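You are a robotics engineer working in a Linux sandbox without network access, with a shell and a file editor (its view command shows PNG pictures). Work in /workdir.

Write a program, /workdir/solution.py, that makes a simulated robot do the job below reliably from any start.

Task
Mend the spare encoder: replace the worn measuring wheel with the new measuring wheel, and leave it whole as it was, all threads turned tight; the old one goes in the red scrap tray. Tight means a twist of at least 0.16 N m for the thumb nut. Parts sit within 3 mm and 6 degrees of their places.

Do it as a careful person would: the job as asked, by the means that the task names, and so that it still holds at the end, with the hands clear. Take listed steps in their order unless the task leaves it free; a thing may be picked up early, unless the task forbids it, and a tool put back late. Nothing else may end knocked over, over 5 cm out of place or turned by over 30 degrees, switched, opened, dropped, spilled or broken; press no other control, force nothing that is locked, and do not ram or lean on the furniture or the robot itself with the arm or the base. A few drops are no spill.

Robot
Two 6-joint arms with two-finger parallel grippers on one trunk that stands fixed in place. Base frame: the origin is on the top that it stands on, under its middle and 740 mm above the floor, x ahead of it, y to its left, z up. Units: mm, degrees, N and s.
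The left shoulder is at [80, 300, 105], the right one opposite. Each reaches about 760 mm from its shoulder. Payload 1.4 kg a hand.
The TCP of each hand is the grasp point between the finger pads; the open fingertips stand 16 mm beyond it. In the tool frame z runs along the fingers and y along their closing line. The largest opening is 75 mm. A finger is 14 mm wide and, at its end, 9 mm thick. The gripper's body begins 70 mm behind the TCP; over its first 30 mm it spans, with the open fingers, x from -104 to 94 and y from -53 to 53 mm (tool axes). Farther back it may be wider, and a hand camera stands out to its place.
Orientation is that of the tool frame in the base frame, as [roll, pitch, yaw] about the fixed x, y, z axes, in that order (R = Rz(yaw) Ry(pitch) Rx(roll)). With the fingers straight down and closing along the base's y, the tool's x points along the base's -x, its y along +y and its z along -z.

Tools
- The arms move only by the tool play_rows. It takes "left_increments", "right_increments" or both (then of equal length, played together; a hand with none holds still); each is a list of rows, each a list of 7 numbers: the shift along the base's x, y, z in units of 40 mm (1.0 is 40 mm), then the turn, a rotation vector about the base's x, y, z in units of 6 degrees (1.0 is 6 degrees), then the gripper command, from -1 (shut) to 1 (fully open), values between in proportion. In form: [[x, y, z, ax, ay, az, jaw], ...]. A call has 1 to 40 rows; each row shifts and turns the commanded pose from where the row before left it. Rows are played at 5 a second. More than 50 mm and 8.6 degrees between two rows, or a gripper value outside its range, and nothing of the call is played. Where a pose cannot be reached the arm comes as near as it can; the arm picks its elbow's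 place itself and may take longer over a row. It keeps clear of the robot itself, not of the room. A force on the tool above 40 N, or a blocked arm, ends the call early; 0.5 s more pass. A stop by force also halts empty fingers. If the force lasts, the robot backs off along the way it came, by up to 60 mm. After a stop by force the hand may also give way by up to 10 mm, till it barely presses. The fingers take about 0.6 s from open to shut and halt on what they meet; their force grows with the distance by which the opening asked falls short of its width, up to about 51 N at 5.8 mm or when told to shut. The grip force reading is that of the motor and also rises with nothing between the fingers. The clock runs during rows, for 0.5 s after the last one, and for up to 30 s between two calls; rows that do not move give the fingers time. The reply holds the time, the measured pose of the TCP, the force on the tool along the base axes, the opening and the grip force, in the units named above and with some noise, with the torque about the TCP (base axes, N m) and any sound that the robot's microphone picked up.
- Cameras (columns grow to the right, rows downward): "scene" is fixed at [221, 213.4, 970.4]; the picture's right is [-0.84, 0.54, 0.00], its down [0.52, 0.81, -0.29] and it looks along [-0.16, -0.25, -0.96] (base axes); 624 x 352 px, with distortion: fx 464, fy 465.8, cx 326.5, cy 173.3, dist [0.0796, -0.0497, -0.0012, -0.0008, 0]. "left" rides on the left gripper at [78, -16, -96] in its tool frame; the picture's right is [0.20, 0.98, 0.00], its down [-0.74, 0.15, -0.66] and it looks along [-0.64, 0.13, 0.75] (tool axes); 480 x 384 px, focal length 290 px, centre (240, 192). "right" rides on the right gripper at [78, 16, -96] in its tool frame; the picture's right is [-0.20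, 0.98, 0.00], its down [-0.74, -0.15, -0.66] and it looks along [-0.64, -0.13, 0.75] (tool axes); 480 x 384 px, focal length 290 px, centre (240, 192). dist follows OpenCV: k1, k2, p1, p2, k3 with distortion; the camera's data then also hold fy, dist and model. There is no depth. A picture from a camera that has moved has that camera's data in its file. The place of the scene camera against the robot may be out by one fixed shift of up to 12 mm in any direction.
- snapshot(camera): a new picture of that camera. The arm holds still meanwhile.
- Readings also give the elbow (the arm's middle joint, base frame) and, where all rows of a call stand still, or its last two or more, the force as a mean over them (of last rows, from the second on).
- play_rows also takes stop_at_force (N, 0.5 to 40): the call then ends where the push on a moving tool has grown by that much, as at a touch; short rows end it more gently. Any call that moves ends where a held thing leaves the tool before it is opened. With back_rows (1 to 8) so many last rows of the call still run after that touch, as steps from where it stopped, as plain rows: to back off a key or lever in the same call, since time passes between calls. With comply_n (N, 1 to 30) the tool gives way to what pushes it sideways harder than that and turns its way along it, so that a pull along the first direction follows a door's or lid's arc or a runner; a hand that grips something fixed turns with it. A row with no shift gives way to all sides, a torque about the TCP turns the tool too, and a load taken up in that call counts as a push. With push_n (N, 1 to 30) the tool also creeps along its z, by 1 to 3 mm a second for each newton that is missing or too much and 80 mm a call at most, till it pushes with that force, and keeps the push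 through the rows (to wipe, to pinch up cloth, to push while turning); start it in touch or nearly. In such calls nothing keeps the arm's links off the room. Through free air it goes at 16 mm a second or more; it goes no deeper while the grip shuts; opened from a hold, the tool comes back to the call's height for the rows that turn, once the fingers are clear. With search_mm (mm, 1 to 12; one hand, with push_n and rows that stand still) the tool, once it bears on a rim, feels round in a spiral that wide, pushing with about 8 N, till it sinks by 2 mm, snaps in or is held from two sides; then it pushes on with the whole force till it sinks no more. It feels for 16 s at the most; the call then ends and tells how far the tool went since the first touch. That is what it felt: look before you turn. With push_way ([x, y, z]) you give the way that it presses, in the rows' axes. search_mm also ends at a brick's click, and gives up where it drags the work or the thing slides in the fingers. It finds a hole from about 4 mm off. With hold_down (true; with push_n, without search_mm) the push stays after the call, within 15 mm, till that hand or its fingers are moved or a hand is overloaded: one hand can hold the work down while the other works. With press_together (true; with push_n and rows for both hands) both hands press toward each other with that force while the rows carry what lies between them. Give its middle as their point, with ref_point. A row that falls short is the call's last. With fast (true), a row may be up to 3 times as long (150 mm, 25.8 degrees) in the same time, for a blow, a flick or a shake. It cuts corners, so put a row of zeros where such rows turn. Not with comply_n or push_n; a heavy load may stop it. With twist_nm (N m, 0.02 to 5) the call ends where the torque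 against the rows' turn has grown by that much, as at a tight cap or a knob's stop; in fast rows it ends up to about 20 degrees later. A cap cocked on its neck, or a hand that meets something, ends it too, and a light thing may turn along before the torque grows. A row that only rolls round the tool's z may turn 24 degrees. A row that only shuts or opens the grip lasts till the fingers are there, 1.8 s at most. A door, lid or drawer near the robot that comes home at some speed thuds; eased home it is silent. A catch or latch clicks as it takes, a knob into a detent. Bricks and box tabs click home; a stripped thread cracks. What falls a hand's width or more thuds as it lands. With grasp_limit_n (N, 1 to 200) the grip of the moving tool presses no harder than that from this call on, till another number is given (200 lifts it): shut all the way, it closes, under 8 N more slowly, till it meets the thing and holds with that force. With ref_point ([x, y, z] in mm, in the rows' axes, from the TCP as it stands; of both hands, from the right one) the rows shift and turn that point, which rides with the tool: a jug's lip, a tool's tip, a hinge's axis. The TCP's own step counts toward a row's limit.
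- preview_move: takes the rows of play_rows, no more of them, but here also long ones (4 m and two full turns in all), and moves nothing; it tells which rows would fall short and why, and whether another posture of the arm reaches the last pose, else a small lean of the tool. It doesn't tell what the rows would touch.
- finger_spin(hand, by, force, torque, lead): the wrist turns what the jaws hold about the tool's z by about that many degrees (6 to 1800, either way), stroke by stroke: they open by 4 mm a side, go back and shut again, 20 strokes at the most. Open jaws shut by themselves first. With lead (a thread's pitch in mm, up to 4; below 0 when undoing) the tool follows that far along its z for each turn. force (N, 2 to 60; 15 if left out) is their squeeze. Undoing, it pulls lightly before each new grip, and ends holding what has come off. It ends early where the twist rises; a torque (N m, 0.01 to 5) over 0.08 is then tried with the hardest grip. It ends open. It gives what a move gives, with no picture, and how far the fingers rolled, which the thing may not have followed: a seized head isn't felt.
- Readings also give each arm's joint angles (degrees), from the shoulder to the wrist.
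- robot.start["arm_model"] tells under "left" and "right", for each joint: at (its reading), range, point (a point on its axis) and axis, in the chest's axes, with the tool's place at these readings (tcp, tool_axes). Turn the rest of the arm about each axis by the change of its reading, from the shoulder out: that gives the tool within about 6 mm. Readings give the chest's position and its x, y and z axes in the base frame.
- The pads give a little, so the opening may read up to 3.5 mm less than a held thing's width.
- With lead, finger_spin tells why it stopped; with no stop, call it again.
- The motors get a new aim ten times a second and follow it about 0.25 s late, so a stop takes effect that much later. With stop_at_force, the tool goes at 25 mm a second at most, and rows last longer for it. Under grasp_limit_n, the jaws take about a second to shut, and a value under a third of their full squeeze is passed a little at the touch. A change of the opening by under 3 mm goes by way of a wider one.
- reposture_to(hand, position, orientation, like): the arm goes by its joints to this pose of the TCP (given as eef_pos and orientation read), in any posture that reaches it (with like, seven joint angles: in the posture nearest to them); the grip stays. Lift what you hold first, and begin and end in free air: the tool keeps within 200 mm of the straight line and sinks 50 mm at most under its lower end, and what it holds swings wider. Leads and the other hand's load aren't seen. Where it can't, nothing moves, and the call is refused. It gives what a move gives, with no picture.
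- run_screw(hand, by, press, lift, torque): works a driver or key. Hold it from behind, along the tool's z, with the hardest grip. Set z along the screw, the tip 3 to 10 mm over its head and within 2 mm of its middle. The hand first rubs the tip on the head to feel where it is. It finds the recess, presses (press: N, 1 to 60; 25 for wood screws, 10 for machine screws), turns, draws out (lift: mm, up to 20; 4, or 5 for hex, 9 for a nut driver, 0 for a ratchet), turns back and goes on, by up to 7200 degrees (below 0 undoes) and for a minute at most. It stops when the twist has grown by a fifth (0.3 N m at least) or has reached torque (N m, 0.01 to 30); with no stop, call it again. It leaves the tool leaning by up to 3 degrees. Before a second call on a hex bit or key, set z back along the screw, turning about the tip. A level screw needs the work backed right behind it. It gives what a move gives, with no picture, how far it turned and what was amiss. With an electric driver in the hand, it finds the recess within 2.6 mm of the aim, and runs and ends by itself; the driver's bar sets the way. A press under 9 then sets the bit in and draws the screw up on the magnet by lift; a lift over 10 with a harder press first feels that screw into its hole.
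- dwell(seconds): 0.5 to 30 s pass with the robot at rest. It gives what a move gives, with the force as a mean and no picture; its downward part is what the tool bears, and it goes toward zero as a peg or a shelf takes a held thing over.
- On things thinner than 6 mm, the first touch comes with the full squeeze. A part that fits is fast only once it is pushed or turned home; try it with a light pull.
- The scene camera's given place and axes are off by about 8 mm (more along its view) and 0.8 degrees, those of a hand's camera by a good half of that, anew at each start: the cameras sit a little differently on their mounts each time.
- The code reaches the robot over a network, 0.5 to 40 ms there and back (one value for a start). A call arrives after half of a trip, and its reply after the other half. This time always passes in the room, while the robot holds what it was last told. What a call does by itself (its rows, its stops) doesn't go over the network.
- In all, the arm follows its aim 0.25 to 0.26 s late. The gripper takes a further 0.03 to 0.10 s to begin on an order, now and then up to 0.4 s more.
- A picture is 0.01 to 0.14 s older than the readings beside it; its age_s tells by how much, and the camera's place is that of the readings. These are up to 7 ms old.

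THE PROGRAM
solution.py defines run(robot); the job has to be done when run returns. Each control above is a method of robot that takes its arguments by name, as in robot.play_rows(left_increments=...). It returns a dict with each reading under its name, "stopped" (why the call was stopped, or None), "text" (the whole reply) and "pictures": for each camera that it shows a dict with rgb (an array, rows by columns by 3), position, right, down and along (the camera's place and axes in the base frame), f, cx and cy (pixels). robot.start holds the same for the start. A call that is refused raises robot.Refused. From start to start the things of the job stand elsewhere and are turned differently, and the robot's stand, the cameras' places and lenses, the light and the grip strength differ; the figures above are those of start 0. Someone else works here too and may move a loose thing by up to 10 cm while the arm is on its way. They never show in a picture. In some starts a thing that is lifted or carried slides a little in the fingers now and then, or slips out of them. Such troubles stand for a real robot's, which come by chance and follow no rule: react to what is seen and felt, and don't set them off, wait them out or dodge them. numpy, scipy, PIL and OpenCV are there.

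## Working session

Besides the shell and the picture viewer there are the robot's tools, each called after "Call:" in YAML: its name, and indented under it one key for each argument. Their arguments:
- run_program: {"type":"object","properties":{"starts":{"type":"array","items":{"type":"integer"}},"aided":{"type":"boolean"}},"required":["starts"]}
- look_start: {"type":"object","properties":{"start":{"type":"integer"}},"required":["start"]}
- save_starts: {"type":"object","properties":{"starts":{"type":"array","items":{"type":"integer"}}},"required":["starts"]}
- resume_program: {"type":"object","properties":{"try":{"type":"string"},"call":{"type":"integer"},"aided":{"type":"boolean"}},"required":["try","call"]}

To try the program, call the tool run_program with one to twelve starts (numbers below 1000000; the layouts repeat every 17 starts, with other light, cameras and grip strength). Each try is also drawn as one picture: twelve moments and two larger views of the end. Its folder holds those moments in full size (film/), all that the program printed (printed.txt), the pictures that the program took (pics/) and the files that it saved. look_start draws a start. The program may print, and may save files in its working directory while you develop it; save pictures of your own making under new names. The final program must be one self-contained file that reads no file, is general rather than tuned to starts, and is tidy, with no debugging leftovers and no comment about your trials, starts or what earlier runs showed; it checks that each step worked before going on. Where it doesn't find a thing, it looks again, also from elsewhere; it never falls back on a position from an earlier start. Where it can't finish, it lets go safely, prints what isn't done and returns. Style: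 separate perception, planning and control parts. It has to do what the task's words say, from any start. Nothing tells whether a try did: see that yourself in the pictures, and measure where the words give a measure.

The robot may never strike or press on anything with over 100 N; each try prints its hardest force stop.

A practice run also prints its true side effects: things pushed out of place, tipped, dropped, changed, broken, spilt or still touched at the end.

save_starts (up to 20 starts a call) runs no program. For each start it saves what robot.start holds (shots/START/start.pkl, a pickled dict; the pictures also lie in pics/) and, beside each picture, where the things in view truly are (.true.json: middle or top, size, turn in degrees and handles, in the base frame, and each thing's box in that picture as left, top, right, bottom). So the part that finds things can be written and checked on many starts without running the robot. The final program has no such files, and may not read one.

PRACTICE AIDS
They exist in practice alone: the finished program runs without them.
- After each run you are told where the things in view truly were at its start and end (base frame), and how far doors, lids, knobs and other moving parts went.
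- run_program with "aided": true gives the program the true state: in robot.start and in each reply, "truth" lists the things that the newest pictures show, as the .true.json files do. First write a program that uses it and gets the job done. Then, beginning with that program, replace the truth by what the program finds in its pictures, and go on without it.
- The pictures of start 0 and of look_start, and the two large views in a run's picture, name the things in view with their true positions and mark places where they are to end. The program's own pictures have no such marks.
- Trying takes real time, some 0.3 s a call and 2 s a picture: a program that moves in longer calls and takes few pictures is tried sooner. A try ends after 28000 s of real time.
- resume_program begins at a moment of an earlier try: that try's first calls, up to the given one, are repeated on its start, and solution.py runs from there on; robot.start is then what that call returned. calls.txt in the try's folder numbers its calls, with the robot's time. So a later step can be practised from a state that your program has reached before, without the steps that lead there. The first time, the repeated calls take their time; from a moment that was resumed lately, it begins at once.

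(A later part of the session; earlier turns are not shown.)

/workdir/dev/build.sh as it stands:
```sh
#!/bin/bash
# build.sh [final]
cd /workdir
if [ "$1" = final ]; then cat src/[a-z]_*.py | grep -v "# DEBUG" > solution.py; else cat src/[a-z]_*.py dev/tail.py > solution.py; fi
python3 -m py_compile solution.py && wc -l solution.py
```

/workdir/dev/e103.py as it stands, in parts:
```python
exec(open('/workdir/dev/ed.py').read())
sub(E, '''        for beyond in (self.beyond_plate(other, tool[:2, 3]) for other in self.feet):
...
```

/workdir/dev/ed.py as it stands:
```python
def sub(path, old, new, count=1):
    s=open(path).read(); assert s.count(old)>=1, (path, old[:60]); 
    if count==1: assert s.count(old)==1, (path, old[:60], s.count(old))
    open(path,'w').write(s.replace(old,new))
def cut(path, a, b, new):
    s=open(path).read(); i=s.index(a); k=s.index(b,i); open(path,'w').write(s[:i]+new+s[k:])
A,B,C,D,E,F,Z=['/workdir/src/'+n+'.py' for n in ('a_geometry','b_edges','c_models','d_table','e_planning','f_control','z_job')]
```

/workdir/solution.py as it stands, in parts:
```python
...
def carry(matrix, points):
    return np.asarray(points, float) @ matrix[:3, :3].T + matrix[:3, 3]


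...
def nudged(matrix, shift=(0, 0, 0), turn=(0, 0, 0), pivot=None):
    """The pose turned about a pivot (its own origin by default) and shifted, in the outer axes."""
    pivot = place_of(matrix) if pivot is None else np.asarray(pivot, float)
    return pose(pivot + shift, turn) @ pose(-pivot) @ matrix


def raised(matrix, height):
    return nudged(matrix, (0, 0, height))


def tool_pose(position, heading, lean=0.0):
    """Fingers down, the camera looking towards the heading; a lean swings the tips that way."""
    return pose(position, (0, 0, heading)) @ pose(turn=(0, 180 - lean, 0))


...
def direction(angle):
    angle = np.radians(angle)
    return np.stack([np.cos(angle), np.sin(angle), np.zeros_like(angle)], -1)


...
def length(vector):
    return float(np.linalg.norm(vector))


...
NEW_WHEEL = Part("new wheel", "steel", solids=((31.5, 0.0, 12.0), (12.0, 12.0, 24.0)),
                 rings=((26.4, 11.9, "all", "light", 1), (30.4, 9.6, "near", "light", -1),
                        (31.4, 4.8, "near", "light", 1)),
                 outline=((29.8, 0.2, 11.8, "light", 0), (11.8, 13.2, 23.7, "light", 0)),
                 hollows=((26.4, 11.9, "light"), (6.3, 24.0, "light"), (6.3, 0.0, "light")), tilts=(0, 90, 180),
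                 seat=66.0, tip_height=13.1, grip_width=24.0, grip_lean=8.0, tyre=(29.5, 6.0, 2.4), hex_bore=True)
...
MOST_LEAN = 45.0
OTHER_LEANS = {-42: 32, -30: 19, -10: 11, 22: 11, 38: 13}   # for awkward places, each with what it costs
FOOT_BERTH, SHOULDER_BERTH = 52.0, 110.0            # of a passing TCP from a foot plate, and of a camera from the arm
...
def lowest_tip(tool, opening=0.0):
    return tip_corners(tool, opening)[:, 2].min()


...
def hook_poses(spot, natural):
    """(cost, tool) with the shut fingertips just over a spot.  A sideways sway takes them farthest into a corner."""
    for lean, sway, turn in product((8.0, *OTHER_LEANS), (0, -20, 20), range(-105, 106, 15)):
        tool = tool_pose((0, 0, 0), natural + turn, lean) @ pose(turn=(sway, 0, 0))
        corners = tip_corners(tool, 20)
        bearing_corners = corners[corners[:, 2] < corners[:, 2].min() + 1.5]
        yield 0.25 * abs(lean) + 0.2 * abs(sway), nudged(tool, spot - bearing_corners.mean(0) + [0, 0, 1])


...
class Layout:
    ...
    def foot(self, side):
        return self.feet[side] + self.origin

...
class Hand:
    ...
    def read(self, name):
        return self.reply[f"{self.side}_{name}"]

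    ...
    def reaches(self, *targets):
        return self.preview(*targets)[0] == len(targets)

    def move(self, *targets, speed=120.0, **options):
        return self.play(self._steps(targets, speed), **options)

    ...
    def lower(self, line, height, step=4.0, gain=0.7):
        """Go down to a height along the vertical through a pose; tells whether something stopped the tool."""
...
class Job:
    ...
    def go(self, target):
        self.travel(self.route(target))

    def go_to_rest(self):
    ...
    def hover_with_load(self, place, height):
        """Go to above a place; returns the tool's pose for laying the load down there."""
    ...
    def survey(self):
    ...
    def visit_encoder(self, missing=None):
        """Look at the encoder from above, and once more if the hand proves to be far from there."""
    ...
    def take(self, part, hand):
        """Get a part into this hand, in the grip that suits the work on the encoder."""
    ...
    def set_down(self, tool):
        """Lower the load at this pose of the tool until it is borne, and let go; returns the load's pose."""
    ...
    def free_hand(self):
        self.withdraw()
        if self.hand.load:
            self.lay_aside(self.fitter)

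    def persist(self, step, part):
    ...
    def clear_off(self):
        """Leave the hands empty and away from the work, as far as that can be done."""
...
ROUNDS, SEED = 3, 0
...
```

Call:
run_program:
  starts: [469,459,462,463,471,472,473,475,478,481,465,466]
  aided: true

```text
start 469: the program ran to its end; ended at 1142 s after 1699 calls; force stops 0; side effects: wheel worn was dropped, not set down; picture: runs/073_start469/film.png
truly, at the start (base frame, mm): new measuring wheel middle [165.0, 234.0, 12.0], turned -79.0 degrees; thumb nut middle [130.0, 30.0, 111.0], turned -90.0 degrees; worn measuring wheel middle [130.0, 30.0, 78.0], turned -90.0 degrees; red scrap tray top [239.0, -118.0, 4.0], turned -91.0 degrees; scrap tray middle [239.0, -118.0, 14.0], turned -91.0 degrees
truly, at the end (base frame, mm): new measuring wheel middle [165.0, 234.0, 12.0], turned -79.0 degrees; clamp washer middle [263.0, 61.0, 5.0], turned -72.0 degrees; thumb nut middle [221.0, 137.0, 11.0], turned -13.0 degrees; worn measuring wheel middle [467.0, -9.0, 32.0], turned 107.0 degrees; red scrap tray top [238.0, -119.0, 4.0], turned -91.0 degrees; scrap tray middle [238.0, -119.0, 14.0], turned -91.0 degrees
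Dropped -> ([467, -9, 32], 90) tray ([239, -118, 14], 0)
Setback: the worn wheel is not where it was.
Setback: the worn wheel is not where it was.
Setback: the worn wheel is not where it was.
Setback: the worn wheel is not where it was.
Setback: the worn wheel is not where it was.
Setback: the worn wheel is not where it was.
Setback: the worn wheel is not where it was.
Setback: the worn wheel is not where it was.
Setback: the worn wheel is not where it was.
Setback: the worn wheel is not where it was.
Setback: the fingers did not get down to the worn wheel.
Setback: the worn wheel is not where it was.
Setback: the worn wheel is not where it was.
Setback: the worn wheel is not where it was.
Setback: the right arm did not get through (out of reach).
Setback: the worn wheel is not where it was.
LOST ([467, -9, 32], 90) ([238, -119, 14], 0)

start 459: the program ran to its end; ended at 632 s after 478 calls; force stops 0; side effects: none; picture: runs/073_start459/film.png
truly, at the start (base frame, mm): new measuring wheel middle [151.0, 184.0, 12.0], turned -57.0 degrees; clamp washer middle [130.0, 30.0, 95.0], turned -90.0 degrees; thumb nut middle [130.0, 30.0, 111.0], turned -90.0 degrees; worn measuring wheel middle [130.0, 30.0, 78.0], turned -90.0 degrees; red scrap tray top [245.0, -165.0, 4.0], turned -91.0 degrees; scrap tray middle [245.0, -165.0, 14.0], turned -91.0 degrees
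truly, at the end (base frame, mm): new measuring wheel middle [151.0, 184.0, 12.0], turned -57.0 degrees; clamp washer middle [267.0, 28.0, 5.0], turned -75.0 degrees; thumb nut middle [238.0, 114.0, 11.0], turned -6.0 degrees; worn measuring wheel middle [244.0, -170.0, 16.0], turned -46.0 degrees; red scrap tray top [245.0, -167.0, 4.0], turned -90.0 degrees; scrap tray middle [245.0, -167.0, 14.0], turned -90.0 degrees
Dropped -> ([183, -68, 15], 155) tray ([245, -166, 14], 0)
Recovered attempts 1 time 99 calls 97 ([243, -169, 16], 180) tray ([245, -167, 14], 0)
Natural the right arm did not get through (no way found)
Dropped -> ([241, -171, 16], 180) tray ([245, -167, 14], 0)
Recovered attempts 1 time 56 calls 54 ([241, -168, 16], 180) tray ([245, -167, 14], 0)
Natural the right arm did not get through (no way found)
Dropped -> ([238, -171, 16], 180) tray ([245, -167, 14], 0)
Recovered attempts 1 time 58 calls 56 ([244, -170, 16], 180) tray ([245, -167, 14], 0)

start 462: the program ran to its end; ended at 772 s after 547 calls; force stops 0; side effects: none; picture: runs/073_start462/film.png
truly, at the start (base frame, mm): new measuring wheel middle [-1.0, 140.0, 12.0], turned -55.0 degrees; thumb nut middle [130.0, 30.0, 111.0], turned -90.0 degrees; worn measuring wheel middle [130.0, 30.0, 78.0], turned -90.0 degrees; red scrap tray top [108.0, -138.0, 4.0], turned -98.0 degrees; scrap tray middle [108.0, -138.0, 14.0], turned -98.0 degrees
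truly, at the end (base frame, mm): new measuring wheel middle [-1.0, 140.0, 12.0], turned -55.0 degrees; clamp washer middle [338.0, 103.0, 14.0], turned -79.0 degrees; thumb nut middle [204.0, 151.0, 11.0], turned -4.0 degrees; worn measuring wheel middle [109.0, -143.0, 16.0], turned -2.0 degrees; red scrap tray top [108.0, -138.0, 4.0], turned -98.0 degrees; scrap tray middle [108.0, -138.0, 14.0], turned -98.0 degrees
Setback: the washer slipped out of the fingers.
Dropped -> ([230, -14, 12], 0) tray ([108, -138, 14], 0)
Recovered attempts 1 time 62 calls 55 ([108, -142, 16], 0) tray ([108, -138, 14], 0)
Dropped -> ([181, -261, 12], 0) tray ([108, -138, 14], 0)
Setback: the worn wheel is not where it was.
Setback: the worn wheel is not where it was.
Setback: the worn wheel is not where it was.
Setback: the worn wheel is not where it was.
Recovered attempts 5 time 267 calls 209 ([108, -141, 16], 0) tray ([108, -137, 14], 0)
Dropped -> ([113, -107, 16], 0) tray ([108, -138, 14], 0)
Recovered attempts 1 time 62 calls 55 ([109, -143, 16], 0) tray ([108, -138, 14], 0)

start 463: the program ran to its end; ended at 611 s after 521 calls; force stops 0; side effects: none; picture: runs/073_start463/film.png
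truly, at the start (base frame, mm): new measuring wheel middle [203.0, 171.0, 12.0], turned -40.0 degrees; thumb nut middle [130.0, 30.0, 111.0], turned -90.0 degrees; worn measuring wheel middle [130.0, 30.0, 78.0], turned -90.0 degrees; red scrap tray top [207.0, -195.0, 4.0], turned -101.0 degrees; scrap tray middle [207.0, -195.0, 14.0], turned -101.0 degrees
truly, at the end (base frame, mm): new measuring wheel middle [203.0, 171.0, 12.0], turned -40.0 degrees; clamp washer middle [261.0, -11.0, 5.0], turned -86.0 degrees; thumb nut middle [316.0, 83.0, 11.0], turned -178.0 degrees; worn measuring wheel middle [205.0, -198.0, 16.0], turned 151.0 degrees; red scrap tray top [206.0, -199.0, 4.0], turned -102.0 degrees; scrap tray middle [206.0, -199.0, 14.0], turned -102.0 degrees
Dropped -> ([238, 110, 12], 0) tray ([207, -195, 14], 0)
Recovered attempts 1 time 76 calls 157 ([205, -199, 16], 0) tray ([207, -195, 14], 0)
Dropped -> ([335, -83, 12], 180) tray ([206, -199, 14], 0)
Recovered attempts 1 time 59 calls 55 ([205, -200, 16], 180) tray ([206, -199, 14], 0)
Natural the right arm did not get through (no way found)
Dropped -> ([204, -202, 16], 180) tray ([206, -199, 14], 0)
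Recovered attempts 1 time 59 calls 55 ([205, -198, 16], 180) tray ([206, -199, 14], 0)

start 471: the program ran to its end; ended at 700 s after 804 calls; force stops 0; side effects: none; picture: runs/073_start471/film.png
truly, at the start (base frame, mm): new measuring wheel middle [38.0, 120.0, 12.0], turned -104.0 degrees; thumb nut middle [130.0, 30.0, 111.0], turned -90.0 degrees; worn measuring wheel middle [130.0, 30.0, 78.0], turned -90.0 degrees; red scrap tray top [198.0, -120.0, 4.0], turned -71.0 degrees; scrap tray middle [198.0, -120.0, 14.0], turned -71.0 degrees
truly, at the end (base frame, mm): new measuring wheel middle [38.0, 120.0, 12.0], turned -104.0 degrees; clamp washer middle [269.0, 104.0, 5.0], turned -90.0 degrees; thumb nut middle [202.0, 156.0, 11.0], turned -7.0 degrees; worn measuring wheel middle [200.0, -135.0, 16.0], turned 50.0 degrees; red scrap tray top [200.0, -131.0, 4.0], turned -66.0 degrees; scrap tray middle [200.0, -131.0, 14.0], turned -66.0 degrees
Dropped -> ([286, 23, 12], 0) tray ([198, -121, 14], 0)
Setback: the fingers did not get down to the worn wheel.
Recovered attempts 2 time 106 calls 289 ([197, -126, 16], 0) tray ([198, -121, 14], 0)
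Dropped -> ([113, -65, 16], 152) tray ([200, -131, 14], 0)
Recovered attempts 1 time 120 calls 208 ([201, -135, 16], 180) tray ([200, -131, 14], 0)
Natural the right arm did not get through (no way found)
Dropped -> ([200, -137, 16], 180) tray ([200, -131, 14], 0)
Recovered attempts 1 time 60 calls 54 ([200, -135, 16], 180) tray ([200, -131, 14], 0)

start 472: the program ran to its end; ended at 559 s after 478 calls; force stops 0; side effects: none; picture: runs/073_start472/film.png
truly, at the start (base frame, mm): new measuring wheel middle [14.0, 150.0, 12.0], turned -34.0 degrees; thumb nut middle [130.0, 30.0, 111.0], turned -90.0 degrees; worn measuring wheel middle [130.0, 30.0, 78.0], turned -90.0 degrees; red scrap tray top [229.0, -109.0, 4.0], turned -109.0 degrees; scrap tray middle [229.0, -109.0, 14.0], turned -109.0 degrees
truly, at the end (base frame, mm): new measuring wheel middle [14.0, 150.0, 12.0], turned -34.0 degrees; clamp washer middle [262.0, 80.0, 5.0], turned -77.0 degrees; thumb nut middle [216.0, 157.0, 11.0], turned -29.0 degrees; worn measuring wheel middle [233.0, -118.0, 16.0], turned -161.0 degrees; red scrap tray top [234.0, -113.0, 4.0], turned -111.0 degrees; scrap tray middle [234.0, -113.0, 14.0], turned -111.0 degrees
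Dropped -> ([117, -84, 12], 0) tray ([231, -111, 14], 0)
Recovered attempts 1 time 59 calls 55 ([228, -114, 16], 0) tray ([231, -111, 14], 0)
Dropped -> ([118, -112, 12], 0) tray ([233, -112, 14], 0)
Recovered attempts 1 time 58 calls 54 ([233, -115, 16], 0) tray ([233, -112, 14], 0)
Dropped -> ([180, -15, 32], 20) tray ([234, -113, 14], 0)
Recovered attempts 1 time 96 calls 123 ([233, -118, 16], 0) tray ([234, -113, 14], 0)

start 473: the program ran to its end; ended at 639 s after 474 calls; force stops 0; side effects: none; picture: runs/073_start473/film.png
truly, at the start (base frame, mm): new measuring wheel middle [12.0, 148.0, 12.0], turned -97.0 degrees; clamp washer middle [130.0, 30.0, 95.0], turned -90.0 degrees; thumb nut middle [130.0, 30.0, 111.0], turned -90.0 degrees; worn measuring wheel middle [130.0, 30.0, 78.0], turned -90.0 degrees; red scrap tray top [172.0, -127.0, 4.0], turned -69.0 degrees; scrap tray middle [172.0, -127.0, 14.0], turned -69.0 degrees
truly, at the end (base frame, mm): new measuring wheel middle [12.0, 148.0, 12.0], turned -97.0 degrees; clamp washer middle [252.0, 75.0, 5.0], turned -70.0 degrees; thumb nut middle [199.0, 149.0, 11.0], turned -4.0 degrees; worn measuring wheel middle [170.0, -135.0, 16.0], turned -164.0 degrees; red scrap tray top [171.0, -133.0, 4.0], turned -67.0 degrees; scrap tray middle [171.0, -133.0, 14.0], turned -67.0 degrees
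Dropped -> ([114, -42, 17], 148) tray ([173, -130, 14], 0)
Recovered attempts 1 time 61 calls 53 ([174, -136, 16], 180) tray ([174, -134, 14], 0)
Natural the right arm did not get through (no way found)
Dropped -> ([173, -138, 16], 180) tray ([174, -134, 14], 0)
Recovered attempts 1 time 61 calls 56 ([173, -137, 16], 180) tray ([174, -134, 14], 0)
Natural the right arm did not get through (no way found)
Dropped -> ([172, -139, 16], 180) tray ([174, -134, 14], 0)
Setback: the worn wheel slipped out of the fingers.
Recovered attempts 2 time 106 calls 90 ([170, -135, 16], 180) tray ([171, -133, 14], 0)

start 475: the program ran to its end; ended at 646 s after 891 calls; force stops 0; side effects: none; picture: runs/073_start475/film.png
truly, at the start (base frame, mm): new measuring wheel middle [45.0, 153.0, 12.0], turned -36.0 degrees; clamp washer middle [130.0, 30.0, 95.0], turned -90.0 degrees; thumb nut middle [130.0, 30.0, 111.0], turned -90.0 degrees; worn measuring wheel middle [130.0, 30.0, 78.0], turned -90.0 degrees; red scrap tray top [167.0, -160.0, 4.0], turned -97.0 degrees; scrap tray middle [167.0, -160.0, 14.0], turned -97.0 degrees
truly, at the end (base frame, mm): new measuring wheel middle [45.0, 153.0, 12.0], turned -36.0 degrees; clamp washer middle [256.0, 74.0, 5.0], turned -74.0 degrees; thumb nut middle [199.0, 149.0, 11.0], turned -4.0 degrees; worn measuring wheel middle [164.0, -169.0, 16.0], turned -18.0 degrees; red scrap tray top [167.0, -160.0, 4.0], turned -97.0 degrees; scrap tray middle [167.0, -160.0, 14.0], turned -97.0 degrees
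Setback: the worn wheel slipped out of the fingers.
Dropped -> ([295, 120, 12], 0) tray ([167, -160, 14], 0)
Recovered attempts 1 time 80 calls 385 ([166, -167, 16], 0) tray ([167, -160, 14], 0)
Dropped -> ([252, 21, 12], 0) tray ([167, -160, 14], 0)
Setback: the worn wheel is not where it was.
Recovered attempts 2 time 102 calls 83 ([166, -167, 16], 0) tray ([167, -160, 14], 0)
Dropped -> ([305, 110, 12], 180) tray ([167, -160, 14], 0)
Recovered attempts 1 time 64 calls 149 ([164, -169, 16], 180) tray ([167, -160, 14], 0)

start 478: the program ran to its end; ended at 899 s after 1819 calls; force stops 0; side effects: none; picture: runs/073_start478/film.png
truly, at the start (base frame, mm): new measuring wheel middle [172.0, 182.0, 12.0], turned -63.0 degrees; thumb nut middle [130.0, 30.0, 111.0], turned -90.0 degrees; worn measuring wheel middle [130.0, 30.0, 78.0], turned -90.0 degrees; red scrap tray top [228.0, -104.0, 4.0], turned -117.0 degrees; scrap tray middle [228.0, -104.0, 14.0], turned -117.0 degrees
truly, at the end (base frame, mm): new measuring wheel middle [172.0, 182.0, 12.0], turned -63.0 degrees; clamp washer middle [304.0, 36.0, 5.0], turned -69.0 degrees; thumb nut middle [228.0, 88.0, 13.0], turned -13.0 degrees; worn measuring wheel middle [219.0, -107.0, 16.0], turned 83.0 degrees; red scrap tray top [222.0, -102.0, 4.0], turned -116.0 degrees; scrap tray middle [222.0, -102.0, 14.0], turned -116.0 degrees
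Dropped -> ([294, 128, 22], 20) tray ([228, -104, 14], 0)
Setback: the worn wheel is not where it was.
Setback: the fingers did not get down to the worn wheel.
Setback: the worn wheel had first to be drawn out of a corner.
Recovered attempts 4 time 204 calls 638 ([223, -114, 16], 0) tray ([228, -104, 14], 0)
Natural the worn wheel slipped out of the fingers
Dropped -> ([216, -73, 16], 0) tray ([227, -103, 14], 0)
Recovered attempts 1 time 62 calls 56 ([225, -109, 16], 0) tray ([227, -103, 14], 0)
Dropped -> ([174, -27, 32], 21) tray ([227, -103, 14], 0)
Setback: the right arm did not get through (out of reach).
Setback: the worn wheel is not where it was.
Setback: the worn wheel is not where it was.
Setback: the fingers did not get down to the worn wheel.
Recovered attempts 5 time 247 calls 880 ([219, -107, 16], 0) tray ([222, -102, 14], 0)

start 481: the program ran to its end; ended at 593 s after 782 calls; force stops 0; side effects: none; picture: runs/073_start481/film.png
truly, at the start (base frame, mm): new measuring wheel middle [142.0, 167.0, 12.0], turned -43.0 degrees; thumb nut middle [130.0, 30.0, 111.0], turned -90.0 degrees; worn measuring wheel middle [130.0, 30.0, 78.0], turned -90.0 degrees; red scrap tray top [239.0, -124.0, 4.0], turned -70.0 degrees; scrap tray middle [239.0, -124.0, 14.0], turned -70.0 degrees
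truly, at the end (base frame, mm): new measuring wheel middle [142.0, 167.0, 12.0], turned -43.0 degrees; clamp washer middle [263.0, 30.0, 5.0], turned -75.0 degrees; thumb nut middle [235.0, 109.0, 11.0], turned -6.0 degrees; worn measuring wheel middle [258.0, -162.0, 16.0], turned 173.0 degrees; red scrap tray top [260.0, -160.0, 4.0], turned -87.0 degrees; scrap tray middle [260.0, -160.0, 14.0], turned -87.0 degrees
Dropped -> ([208, -28, 17], 10) tray ([240, -125, 14], 0)
Recovered attempts 1 time 73 calls 273 ([239, -126, 16], 0) tray ([240, -125, 14], 0)
Dropped -> ([451, -120, 12], 180) tray ([260, -160, 14], 0)
Recovered attempts 1 time 110 calls 201 ([258, -162, 16], 180) tray ([260, -160, 14], 0)
Natural the right arm did not get through (no way found)
Dropped -> ([256, -162, 16], 180) tray ([260, -160, 14], 0)
Recovered attempts 1 time 60 calls 57 ([258, -162, 16], 180) tray ([260, -160, 14], 0)

start 465: the program ran to its end; ended at 625 s after 1069 calls; force stops 0; side effects: none; picture: runs/073_start465/film.png
truly, at the start (base frame, mm): new measuring wheel middle [122.0, 191.0, 12.0], turned -83.0 degrees; thumb nut middle [130.0, 30.0, 111.0], turned -90.0 degrees; worn measuring wheel middle [130.0, 30.0, 78.0], turned -90.0 degrees; red scrap tray top [222.0, -146.0, 4.0], turned -88.0 degrees; scrap tray middle [222.0, -146.0, 14.0], turned -88.0 degrees
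truly, at the end (base frame, mm): new measuring wheel middle [122.0, 191.0, 12.0], turned -83.0 degrees; clamp washer middle [259.0, 60.0, 5.0], turned -77.0 degrees; thumb nut middle [215.0, 135.0, 11.0], turned -4.0 degrees; worn measuring wheel middle [220.0, -152.0, 16.0], turned -106.0 degrees; red scrap tray top [223.0, -147.0, 4.0], turned -88.0 degrees; scrap tray middle [223.0, -147.0, 14.0], turned -88.0 degrees
Dropped -> ([221, -22, 12], 0) tray ([223, -147, 14], 0)
Recovered attempts 1 time 62 calls 58 ([218, -152, 16], 0) tray ([223, -147, 14], 0)
Dropped -> ([320, 126, 12], 0) tray ([223, -147, 14], 0)
Recovered attempts 1 time 72 calls 389 ([216, -154, 16], 0) tray ([223, -147, 14], 0)
Dropped -> ([287, 126, 12], 0) tray ([223, -147, 14], 0)
Recovered attempts 1 time 82 calls 374 ([220, -152, 16], 0) tray ([223, -147, 14], 0)

start 466: the program ran to its end; ended at 643 s after 448 calls; force stops 0; side effects: none; picture: runs/073_start466/film.png
truly, at the start (base frame, mm): new measuring wheel middle [32.0, 167.0, 12.0], turned -81.0 degrees; thumb nut middle [130.0, 30.0, 111.0], turned -90.0 degrees; worn measuring wheel middle [130.0, 30.0, 78.0], turned -90.0 degrees; red scrap tray top [203.0, -133.0, 4.0], turned -91.0 degrees; scrap tray middle [203.0, -133.0, 14.0], turned -91.0 degrees
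truly, at the end (base frame, mm): new measuring wheel middle [32.0, 167.0, 12.0], turned -81.0 degrees; clamp washer middle [254.0, 73.0, 5.0], turned -72.0 degrees; thumb nut middle [200.0, 142.0, 11.0], turned -5.0 degrees; worn measuring wheel middle [197.0, -143.0, 16.0], turned -71.0 degrees; red scrap tray top [197.0, -140.0, 4.0], turned -92.0 degrees; scrap tray middle [197.0, -140.0, 14.0], turned -92.0 degrees
Dropped -> ([209, -99, 16], 0) tray ([203, -131, 14], 0)
Recovered attempts 1 time 61 calls 56 ([203, -135, 16], 0) tray ([203, -131, 14], 0)
Dropped -> ([284, -63, 32], 90) tray ([203, -131, 14], 0)
Recovered attempts 1 time 104 calls 93 ([196, -144, 16], 0) tray ([197, -140, 14], 0)
Dropped -> ([255, 37, 18], 11) tray ([197, -140, 14], 0)
Recovered attempts 1 time 66 calls 56 ([197, -143, 16], 0) tray ([197, -140, 14], 0)
```

```bash
cd /workdir; grep -n "^##" runs/073_start469/trace.txt | grep -v "rise\|nut at\|## gap\|mount\|bore in" | sed -n '/Dropped/,$p' | cut -c1-220 | head -110
```

```text
220:## Dropped -> ([467, -9, 32], 90) tray ([239, -118, 14], 0)
224:## fix [18.9 15.3 -3.5  0.8 -0.4  1.4] 0.93 71
225:## spindle worn wheel [-1.  -0.  -3.4  1.8 -1.2 -0. ] 0.18 8
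229:## spot worn wheel None 0.18
231:## spot worn wheel None 0.15
236:## spot worn wheel None 0.24
238:## spot worn wheel None 0.18
243:## spot worn wheel None 0.22
245:## spot worn wheel [334. -76.   0.] 0.23
249:## hover right [334.  -76.  118.2] heading 0 lean 0 rank 0
252:## spot worn wheel None 0.28
254:## hover right [334.  -76.  118.2] heading -45 lean 0 rank 0
257:## spot worn wheel None 0.15
258:## lying worn wheel [(-5, 74, -1), (-5, 151, 133), (-9, 176, -119), (-14, 98, 3), (-15, 145, 135), (-15, 157, -126), (-16, 93, -11)] [ 322.2 -104.   -23.5] [np.float64(0.42)]
259:## spot worn wheel None 0.15
260:## Setback: the worn wheel is not where it was.
266:## fix [18.9 15.2 -3.8  0.8 -0.5  1.3] 0.92 72
267:## spindle worn wheel [ 0.4  0.4 -1.7 -0.3 -0.5  0. ] 0.23 10
271:## spot worn wheel None 0.19
273:## spot worn wheel None 0.15
278:## spot worn wheel None 0.24
280:## spot worn wheel None 0.18
285:## spot worn wheel None 0.21
287:## spot worn wheel None 0.2
292:## spot worn wheel None 0.28
294:## spot worn wheel None 0.19
299:## spot worn wheel [82.9 40.4  0. ] 0.45
304:## spot scrap tray [ 259. -105.    0.] 0.93
338:## hover right [131.   27.  107.1] heading -96 lean -25 rank 6
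341:## spot worn wheel [249.8 -14.2   0. ] 0.4
383:## hover right [152.4  21.1  98.4] heading 88 lean 22 rank 7
386:## spot worn wheel [175.8  81.3   0. ] 0.52
387:## lying worn wheel [(3, 142, 170), (-9, 145, 144), (-11, 91, 0), (-13, 89, 178), (-13, 153, -175), (-14, 152, -66), (-14, 150, -69)] [128.3  48.7  11.5] [np.float64(0.44)]
388:## spot worn wheel [175.8  81.3   0. ] 0.52
389:## Setback: the worn wheel is not where it was.
394:## spot scrap tray [ 259. -105.    0.] 0.92
545:## hover right [201.9  66.5 118.2] heading 79 lean 0 rank 19
548:## spot worn wheel [88.3  0.3  0. ] 0.42
720:## hover right [157.6  11.6  98.4] heading 0 lean 22 rank 27
723:## spot worn wheel None 0.2
724:## lying worn wheel [(3, 178, -113), (2, 116, -91), (2, 164, -159), (2, 153, -125), (0, 63, 89), (0, 150, 60), (-1, 69, -179)] [172.8  71.6  -2.4] [np.float64(0.38)]
725:## spot worn wheel None 0.2
726:## Setback: the worn wheel is not where it was.
733:## fix [18.8 15.2 -4.1  0.8 -0.5  1.3] 0.92 66
734:## spindle worn wheel [ 0.3 -0.   4.4 -3.8 -1.8  0. ] 0.2 9
738:## spot worn wheel None 0.19
740:## spot worn wheel None 0.16
745:## spot worn wheel None 0.24
747:## spot worn wheel None 0.18
752:## spot worn wheel None 0.2
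754:## spot worn wheel None 0.2
759:## spot worn wheel None 0.29
761:## spot worn wheel None 0.19
767:## spot worn wheel None 0.15
769:## spot worn wheel [46.9 37.5  0. ] 0.37
774:## spot scrap tray [ 259. -105.    0.] 0.93
809:## hover right [118.1  26.   98.4] heading 88 lean 22 rank 7
812:## spot worn wheel None 0.29
860:## lying worn wheel [(9, 97, 160), (9, 98, 159), (8, 96, 175), (7, 90, -120), (7, 97, -131), (5, 163, 156), (5, 80, -24)] [51.8 25.7  4.3] [np.float64(0.81)]
862:## hover left [103.6  82.   98.4] heading -58 lean 22 rank 0
865:## spot worn wheel None 0.05
884:## hover left [ 96.4  44.6 107.1] heading 95 lean -25 rank 1
887:## spot worn wheel None 0.31
888:## lying worn wheel [(11, 89, -29), (8, 89, 128), (7, 90, 131), (6, 97, -140), (5, 167, 37), (3, 95, -69), (3, 91, -110)] [68.  18.3  3.1] [np.float64(0.68)]
889:## lying worn wheel [(9, 92, -26), (5, 89, -180), (4, 88, 127), (3, 90, 128), (0, 97, -139), (-1, 167, 39), (-4, 149, -112)] [63.2  2.2  2.4] [np.float64(0.28)]
890:## spot worn wheel None 0.31
891:## Setback: the worn wheel is not where it was.
903:## fix [18.7 15.2 -3.8  0.7 -0.4  1.3] 0.96 78
904:## spindle worn wheel [-0.   0.2 -0.9 -1.1 -0.9 -0. ] 0.27 12
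908:## spot worn wheel None 0.19
910:## spot worn wheel None 0.09
915:## spot worn wheel None 0.25
917:## spot worn wheel None 0.18
922:## spot worn wheel None 0.14
924:## spot worn wheel None 0.19
929:## spot worn wheel None 0.26
931:## spot worn wheel None 0.19
936:## spot worn wheel None 0.14
938:## spot worn wheel [74. 10.  0.] 0.26
943:## spot scrap tray [ 259. -105.    0.] 0.92
945:## hover right [137.2 -24.8  98.4] heading 74 lean 22 rank 0
948:## spot worn wheel [91.5  8.   0. ] 0.4
968:## hover right [107.4 -62.3  98.4] heading 20 lean 22 rank 5
971:## spot worn wheel None 0.32
972:## lying worn wheel [(8, 90, 16), (7, 158, 55), (6, 92, 23), (6, 25, -109), (5, 88, -171), (4, 156, -7), (3, 129, 58)] [83.8  5.  11.3] [np.float64(0.45)]
973:## lying worn wheel [(8, 93, -168), (8, 95, 29), (8, 24, -107), (7, 158, 57), (4, 115, 102), (4, 128, 57), (3, 90, 18)] [64.  -8.9  1.8] [np.float64(0.36)]
974:## spot worn wheel None 0.27
975:## Setback: the worn wheel is not where it was.
981:## fix [19.1 15.4 -4.4  0.7 -0.5  1.2] 0.88 72
982:## spindle worn wheel [ 0.3  0.3  8.9  0.3 -0.1 -0. ] 0.21 10
986:## spot worn wheel None 0.19
988:## spot worn wheel None 0.12
993:## spot worn wheel None 0.25
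995:## spot worn wheel None 0.17
1000:## spot worn wheel None 0.16
1002:## spot worn wheel [256.5 -25.5   0. ] 0.2
1006:## spot scrap tray [ 259. -105.    0.] 0.93
1008:## hover right [256.5 -25.5 118.2] heading 0 lean 0 rank 0
1011:## spot worn wheel None 0.2
1013:## hover right [256.5 -25.5 118.2] heading -45 lean 0 rank 0
1016:## spot worn wheel None 0.29
1017:## lying worn wheel [(-4, 105, -91), (-6, 78, 89), (-10, 101, -90), (-16, 165, -81), (-17, 168, 44), (-17, 139, -27), (-18, 123, -5)] [267.7 -45.3  -8.4] [np.float64(0.3)]
1018:## spot worn wheel None 0.29
1019:## Setback: the worn wheel is not where it was.
1025:## fix [18.8 15.  -4.1  0.8 -0.4  1.3] 0.92 65
1026:## spindle worn wheel [ 0.1  0.6  0.8 -1.9 -2.5 -0. ] 0.2 9
1030:## spot worn wheel None 0.17
1032:## spot worn wheel None 0.15
1037:## spot worn wheel None 0.25
1039:## spot worn wheel None 0.16
```

View /workdir/runs/073_start469/film.png

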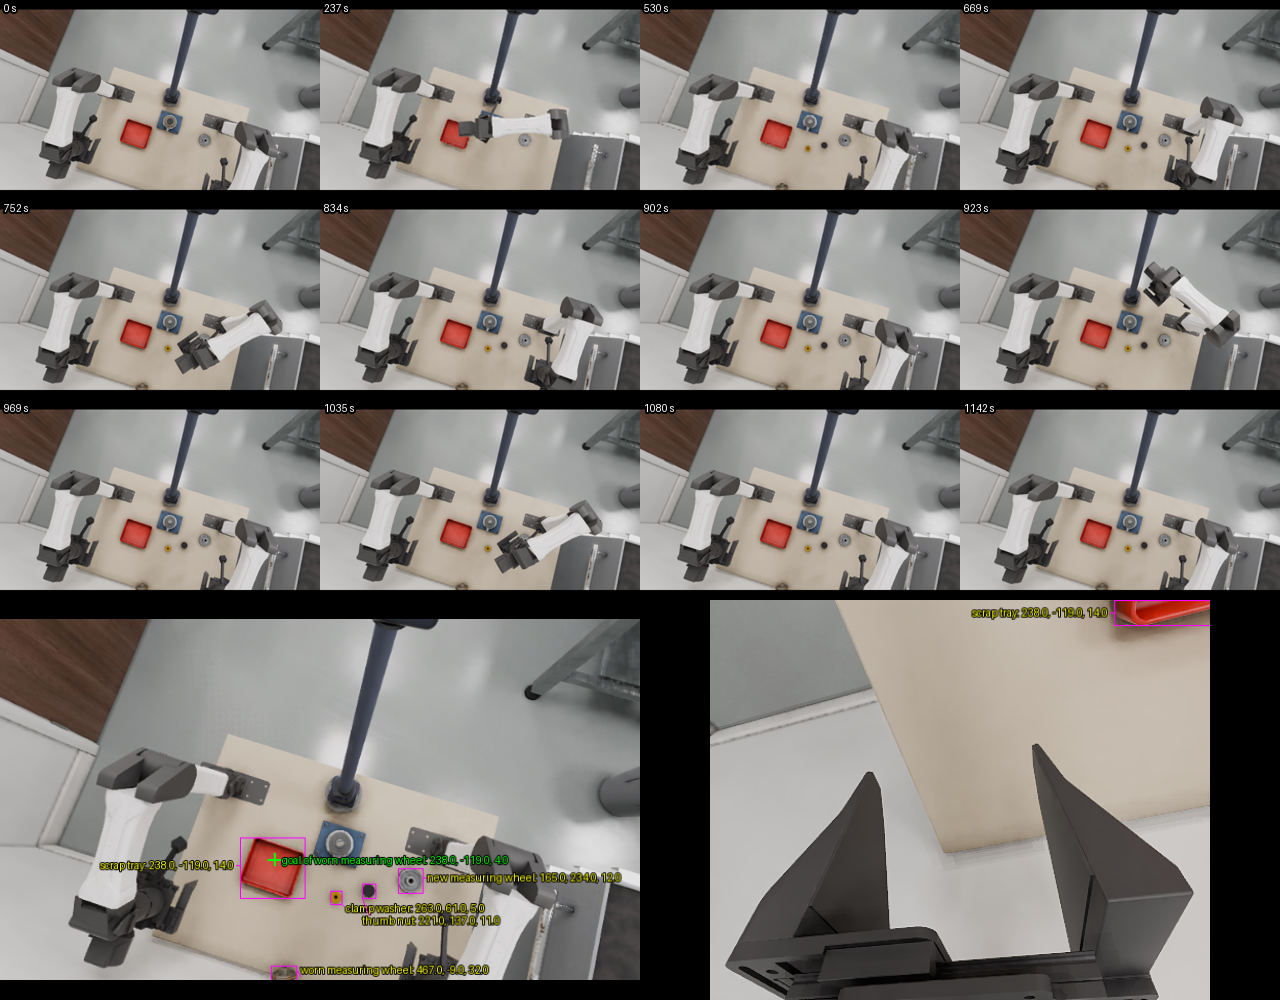

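```bash
cd /workdir && python3 - <<'E'
exec(open('/workdir/dev/ed.py').read())
sub(E,"OTHER_LEANS = {-42: 32, -30: 19, -10: 11, 22: 11, 38: 13}   # for awkward places, each with what it costs",
"OTHER_LEANS = {-30: 19, -10: 11, 22: 11, 38: 13}    # for awkward places, each with what it costs")
sub(E,"product((8.0, *OTHER_LEANS), (0, -20, 20)","product((8, -42, *OTHER_LEANS), (0, -20, 20)")
E
cat > dev/footpush.py <<'E'

# practice only: the new wheel is pushed up to the left foot, then recovery
def _job(robot):
    import random
    job = Job(robot); job.survey(); lay = job.layout; part = NEW_WHEEL
    random.seed(int(robot.start['pictures']['scene']['rgb'].sum()) + SEED)
    def truth(key):
        t = [x for x in robot.snapshot(camera='scene').get('truth') or [] if x['name'].startswith(key)]
        return ([int(v) for v in t[0]['centre']], t[0]['tilt']) if t else None
    def grab(part):
        job.take(part, job.fitter)
    job.visit_encoder(); job.persist(grab, part)
    for k in range(ROUNDS):
        try:
            hand = job.hand; b, d = random.uniform(-48, 5), random.uniform(68, 105); foot = lay.foot('left')
            place = foot + 175 * direction(b)
            try:
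                job.set_down(job.hover_with_load(place, 30)); hand.asked_opening = 2
                tool = tool_pose(place + 48 * direction(b), b, -38); tool = raised(tool, 4 - lowest_tip(tool))
                job.go(raised(tool, 50)); hand.lower(tool, tool[2, 3], step=10)
                tip = lambda: length((carry(hand.tool, (0, 0, 16)) - foot)[:2])
                for _ in range(30):
                    if tip() < d + 36 or not hand.reaches(nudged(hand.aim, -9 * direction(b))): break
                    if hand.move(nudged(hand.aim, -6 * direction(b) + [0, 0, 0.5 * (tool[2, 3] - hand.height)])): break
                hand.move(nudged(hand.aim, 30 * direction(b) + [0, 0, 10]))
            except Retry as r: print('Natural', r)
            job.free_hand(); job.go_to_rest(); lay.places[part] = place; lay.upright.add(part)
            t0, n0, t = hand.reply['t'], len(robot.log), truth('new'); print('Pushed', round(b), round(d), '->', t)
            job.persist(grab, part)
            print('Recovered attempts', job.attempt + 1, 'time', round(job.hand.reply['t'] - t0), 'calls', len(robot.log) - n0)
        except Trouble as r:
            job.clear_off(); print('LOST', truth('new')); return
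    job.clear_off()
E
cat > dev/bfoot.sh <<'E'
#!/bin/bash
cd /workdir; dev/build.sh >/dev/null; echo "ROUNDS, SEED = $1, ${2:-0}" >> solution.py; cat dev/footpush.py >> solution.py; python3 -m py_compile solution.py && wc -l solution.py
E
chmod +x dev/bfoot.sh; dev/bfoot.sh 2
```

```text
2163 solution.py
```

Call:
run_program:
  starts: [459,460,461,463,468,470]
  aided: true

```text
start 459: the program ran to its end; ended at 120 s after 155 calls; force stops 0; side effects: none; picture: runs/074_start459/film.png
truly, at the start (base frame, mm): new measuring wheel middle [151.0, 184.0, 12.0], turned -57.0 degrees; clamp washer middle [130.0, 30.0, 95.0], turned -90.0 degrees; thumb nut middle [130.0, 30.0, 111.0], turned -90.0 degrees; worn measuring wheel middle [130.0, 30.0, 78.0], turned -90.0 degrees; red scrap tray top [245.0, -165.0, 4.0], turned -91.0 degrees; scrap tray middle [245.0, -165.0, 14.0], turned -91.0 degrees
truly, at the end (base frame, mm): new measuring wheel middle [228.0, 130.0, 12.0], turned 163.0 degrees; clamp washer middle [130.0, 30.0, 95.0], turned -90.0 degrees; thumb nut middle [130.0, 30.0, 111.0], turned -90.0 degrees; worn measuring wheel middle [130.0, 30.0, 78.0], turned -90.0 degrees; red scrap tray top [245.0, -165.0, 4.0], turned -91.0 degrees; scrap tray middle [245.0, -165.0, 14.0], turned -91.0 degrees
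Natural the left arm did not get through (no way found)
Pushed 0 98 -> ([235, 301, 12], 0)
Recovered attempts 1 time 12 calls 18
Natural the left arm did not get through (no way found)
Pushed -46 101 -> ([181, 179, 12], 0)
Setback: the new wheel is not where it was.
Recovered attempts 2 time 26 calls 29

start 460: the program ran to its end; ended at 101 s after 142 calls; force stops 0; side effects: none; picture: runs/074_start460/film.png
truly, at the start (base frame, mm): new measuring wheel middle [198.0, 184.0, 12.0], turned -65.0 degrees; clamp washer middle [130.0, 30.0, 95.0], turned -90.0 degrees; thumb nut middle [130.0, 30.0, 111.0], turned -90.0 degrees; worn measuring wheel middle [130.0, 30.0, 78.0], turned -90.0 degrees; red scrap tray top [190.0, -190.0, 4.0], turned -103.0 degrees; scrap tray middle [190.0, -190.0, 14.0], turned -103.0 degrees
truly, at the end (base frame, mm): new measuring wheel middle [249.0, 105.0, 12.0], turned -17.0 degrees; clamp washer middle [130.0, 30.0, 95.0], turned -90.0 degrees; thumb nut middle [130.0, 30.0, 111.0], turned -90.0 degrees; worn measuring wheel middle [130.0, 30.0, 78.0], turned -90.0 degrees; red scrap tray top [190.0, -190.0, 4.0], turned -103.0 degrees; scrap tray middle [190.0, -190.0, 14.0], turned -103.0 degrees
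Natural the left arm did not get through (no way found)
Pushed -19 97 -> ([231, 246, 12], 0)
Recovered attempts 1 time 12 calls 17
Natural the left arm did not get through (no way found)
Pushed -19 85 -> ([232, 247, 12], 0)
Recovered attempts 1 time 12 calls 17

start 461: the program ran to its end; ended at 98 s after 140 calls; force stops 0; side effects: none; picture: runs/074_start461/film.png
truly, at the start (base frame, mm): new measuring wheel middle [172.0, 182.0, 12.0], turned -63.0 degrees; thumb nut middle [130.0, 30.0, 111.0], turned -90.0 degrees; worn measuring wheel middle [130.0, 30.0, 78.0], turned -90.0 degrees; red scrap tray top [228.0, -104.0, 4.0], turned -117.0 degrees; scrap tray middle [228.0, -104.0, 14.0], turned -117.0 degrees
truly, at the end (base frame, mm): new measuring wheel middle [246.0, 113.0, 12.0], turned -16.0 degrees; clamp washer middle [130.0, 30.0, 95.0], turned -90.0 degrees; thumb nut middle [130.0, 30.0, 111.0], turned -90.0 degrees; worn measuring wheel middle [130.0, 30.0, 78.0], turned -90.0 degrees; red scrap tray top [228.0, -104.0, 4.0], turned -117.0 degrees; scrap tray middle [228.0, -104.0, 14.0], turned -117.0 degrees
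Natural the left arm did not get through (no way found)
Pushed -10 96 -> ([238, 277, 12], 0)
Recovered attempts 1 time 12 calls 17
Natural the left arm did not get through (no way found)
Pushed -26 79 -> ([221, 230, 12], 0)
Recovered attempts 1 time 12 calls 17

start 463: the program ran to its end; ended at 100 s after 139 calls; force stops 0; side effects: none; picture: runs/074_start463/film.png
truly, at the start (base frame, mm): new measuring wheel middle [203.0, 171.0, 12.0], turned -40.0 degrees; thumb nut middle [130.0, 30.0, 111.0], turned -90.0 degrees; worn measuring wheel middle [130.0, 30.0, 78.0], turned -90.0 degrees; red scrap tray top [207.0, -195.0, 4.0], turned -101.0 degrees; scrap tray middle [207.0, -195.0, 14.0], turned -101.0 degrees
truly, at the end (base frame, mm): new measuring wheel middle [249.0, 87.0, 12.0], turned -18.0 degrees; clamp washer middle [130.0, 30.0, 95.0], turned -90.0 degrees; thumb nut middle [130.0, 30.0, 111.0], turned -90.0 degrees; worn measuring wheel middle [130.0, 30.0, 78.0], turned -90.0 degrees; red scrap tray top [207.0, -195.0, 4.0], turned -101.0 degrees; scrap tray middle [207.0, -195.0, 14.0], turned -101.0 degrees
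Natural the left arm did not get through (no way found)
Pushed -2 87 -> ([227, 286, 12], 0)
Recovered attempts 1 time 12 calls 17
Natural the left arm did not get through (no way found)
Pushed -24 79 -> ([215, 225, 12], 0)
Recovered attempts 1 time 12 calls 17

start 468: the program ran to its end; ended at 101 s after 142 calls; force stops 0; side effects: none; picture: runs/074_start468/film.png
truly, at the start (base frame, mm): new measuring wheel middle [191.0, 211.0, 12.0], turned -37.0 degrees; thumb nut middle [130.0, 30.0, 111.0], turned -90.0 degrees; worn measuring wheel middle [130.0, 30.0, 78.0], turned -90.0 degrees; red scrap tray top [222.0, -174.0, 4.0], turned -104.0 degrees; scrap tray middle [222.0, -174.0, 14.0], turned -104.0 degrees
truly, at the end (base frame, mm): new measuring wheel middle [238.0, 117.0, 12.0], turned 43.0 degrees; thumb nut middle [130.0, 30.0, 111.0], turned -90.0 degrees; worn measuring wheel middle [130.0, 30.0, 78.0], turned -90.0 degrees; red scrap tray top [222.0, -174.0, 4.0], turned -104.0 degrees; scrap tray middle [222.0, -174.0, 14.0], turned -104.0 degrees
Natural the left arm did not get through (no way found)
Pushed -8 73 -> ([232, 275, 12], 0)
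Recovered attempts 1 time 12 calls 18
Natural the left arm did not get through (no way found)
Pushed -8 81 -> ([233, 274, 12], 0)
Recovered attempts 1 time 12 calls 17

start 470: the program ran to its end; ended at 104 s after 141 calls; force stops 0; side effects: none; picture: runs/074_start470/film.png
truly, at the start (base frame, mm): new measuring wheel middle [217.0, 192.0, 12.0], turned -105.0 degrees; thumb nut middle [130.0, 30.0, 111.0], turned -90.0 degrees; worn measuring wheel middle [130.0, 30.0, 78.0], turned -90.0 degrees; red scrap tray top [222.0, -135.0, 4.0], turned -84.0 degrees; scrap tray middle [222.0, -135.0, 14.0], turned -84.0 degrees
truly, at the end (base frame, mm): new measuring wheel middle [254.0, 97.0, 12.0], turned -79.0 degrees; thumb nut middle [130.0, 30.0, 111.0], turned -90.0 degrees; worn measuring wheel middle [130.0, 30.0, 78.0], turned -90.0 degrees; red scrap tray top [222.0, -135.0, 4.0], turned -84.0 degrees; scrap tray middle [222.0, -135.0, 14.0], turned -84.0 degrees
Natural the left arm did not get through (no way found)
Pushed -31 84 -> ([214, 217, 12], 0)
Recovered attempts 1 time 14 calls 18
Natural the left arm did not get through (no way found)
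Pushed -12 84 -> ([236, 271, 12], 0)
Recovered attempts 1 time 12 calls 17
```

```bash
cd /workdir && ls && ls src && cat dev/build.sh && diff -r src src_v13; wc -l src/*.py; cat dev/footpush.py
```

```text
__pycache__
dev
final_cand.py
final_v1.py
final_v2.py
final_v3.py
pics
runs
shots
solution.py
src
src_v1
src_v10
src_v11
src_v12
src_v13
src_v2
src_v3
src_v4
src_v5
src_v6
src_v7
src_v8
src_v9
start0
a_geometry.py
b_edges.py
c_models.py
d_table.py
e_planning.py
f_control.py
z_job.py
#!/bin/bash
# build.sh [final]
cd /workdir
if [ "$1" = final ]; then cat src/[a-z]_*.py | grep -v "# DEBUG" > solution.py; else cat src/[a-z]_*.py dev/tail.py > solution.py; fi
python3 -m py_compile solution.py && wc -l solution.py
diff -r src/e_planning.py src_v13/e_planning.py
12c12
< OTHER_LEANS = {-30: 19, -10: 11, 22: 11, 38: 13}    # for awkward places, each with what it costs
---
> OTHER_LEANS = {-42: 32, -30: 19, -10: 11, 22: 11, 38: 13}   # for awkward places, each with what it costs
95c95
<     for lean, sway, turn in product((8, -42, *OTHER_LEANS), (0, -20, 20), range(-105, 106, 15)):
---
>     for lean, sway, turn in product((8.0, *OTHER_LEANS), (0, -20, 20), range(-105, 106, 15)):
   107 src/a_geometry.py
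   241 src/b_edges.py
   312 src/c_models.py
   121 src/d_table.py
   380 src/e_planning.py
   297 src/f_control.py
   633 src/z_job.py
  2091 total

# practice only: the new wheel is pushed up to the left foot, then recovery
def _job(robot):
    import random
    job = Job(robot); job.survey(); lay = job.layout; part = NEW_WHEEL
    random.seed(int(robot.start['pictures']['scene']['rgb'].sum()) + SEED)
    def truth(key):
        t = [x for x in robot.snapshot(camera='scene').get('truth') or [] if x['name'].startswith(key)]
        return ([int(v) for v in t[0]['centre']], t[0]['tilt']) if t else None
    def grab(part):
        job.take(part, job.fitter)
    job.visit_encoder(); job.persist(grab, part)
    for k in range(ROUNDS):
        try:
            hand = job.hand; b, d = random.uniform(-48, 5), random.uniform(68, 105); foot = lay.foot('left')
            place = foot + 175 * direction(b)
            try:
                job.set_down(job.hover_with_load(place, 30)); hand.asked_opening = 2
                tool = tool_pose(place + 48 * direction(b), b, -38); tool = raised(tool, 4 - lowest_tip(tool))
                job.go(raised(tool, 50)); hand.lower(tool, tool[2, 3], step=10)
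                tip = lambda: length((carry(hand.tool, (0, 0, 16)) - foot)[:2])
                for _ in range(30):
                    if tip() < d + 36 or not hand.reaches(nudged(hand.aim, -9 * direction(b))): break
                    if hand.move(nudged(hand.aim, -6 * direction(b) + [0, 0, 0.5 * (tool[2, 3] - hand.height)])): break
                hand.move(nudged(hand.aim, 30 * direction(b) + [0, 0, 10]))
            except Retry as r: print('Natural', r)
            job.free_hand(); job.go_to_rest(); lay.places[part] = place; lay.upright.add(part)
            t0, n0, t = hand.reply['t'], len(robot.log), truth('new'); print('Pushed', round(b), round(d), '->', t)
            job.persist(grab, part)
            print('Recovered attempts', job.attempt + 1, 'time', round(job.hand.reply['t'] - t0), 'calls', len(robot.log) - n0)
        except Trouble as r:
            job.clear_off(); print('LOST', truth('new')); return
    job.clear_off()
```

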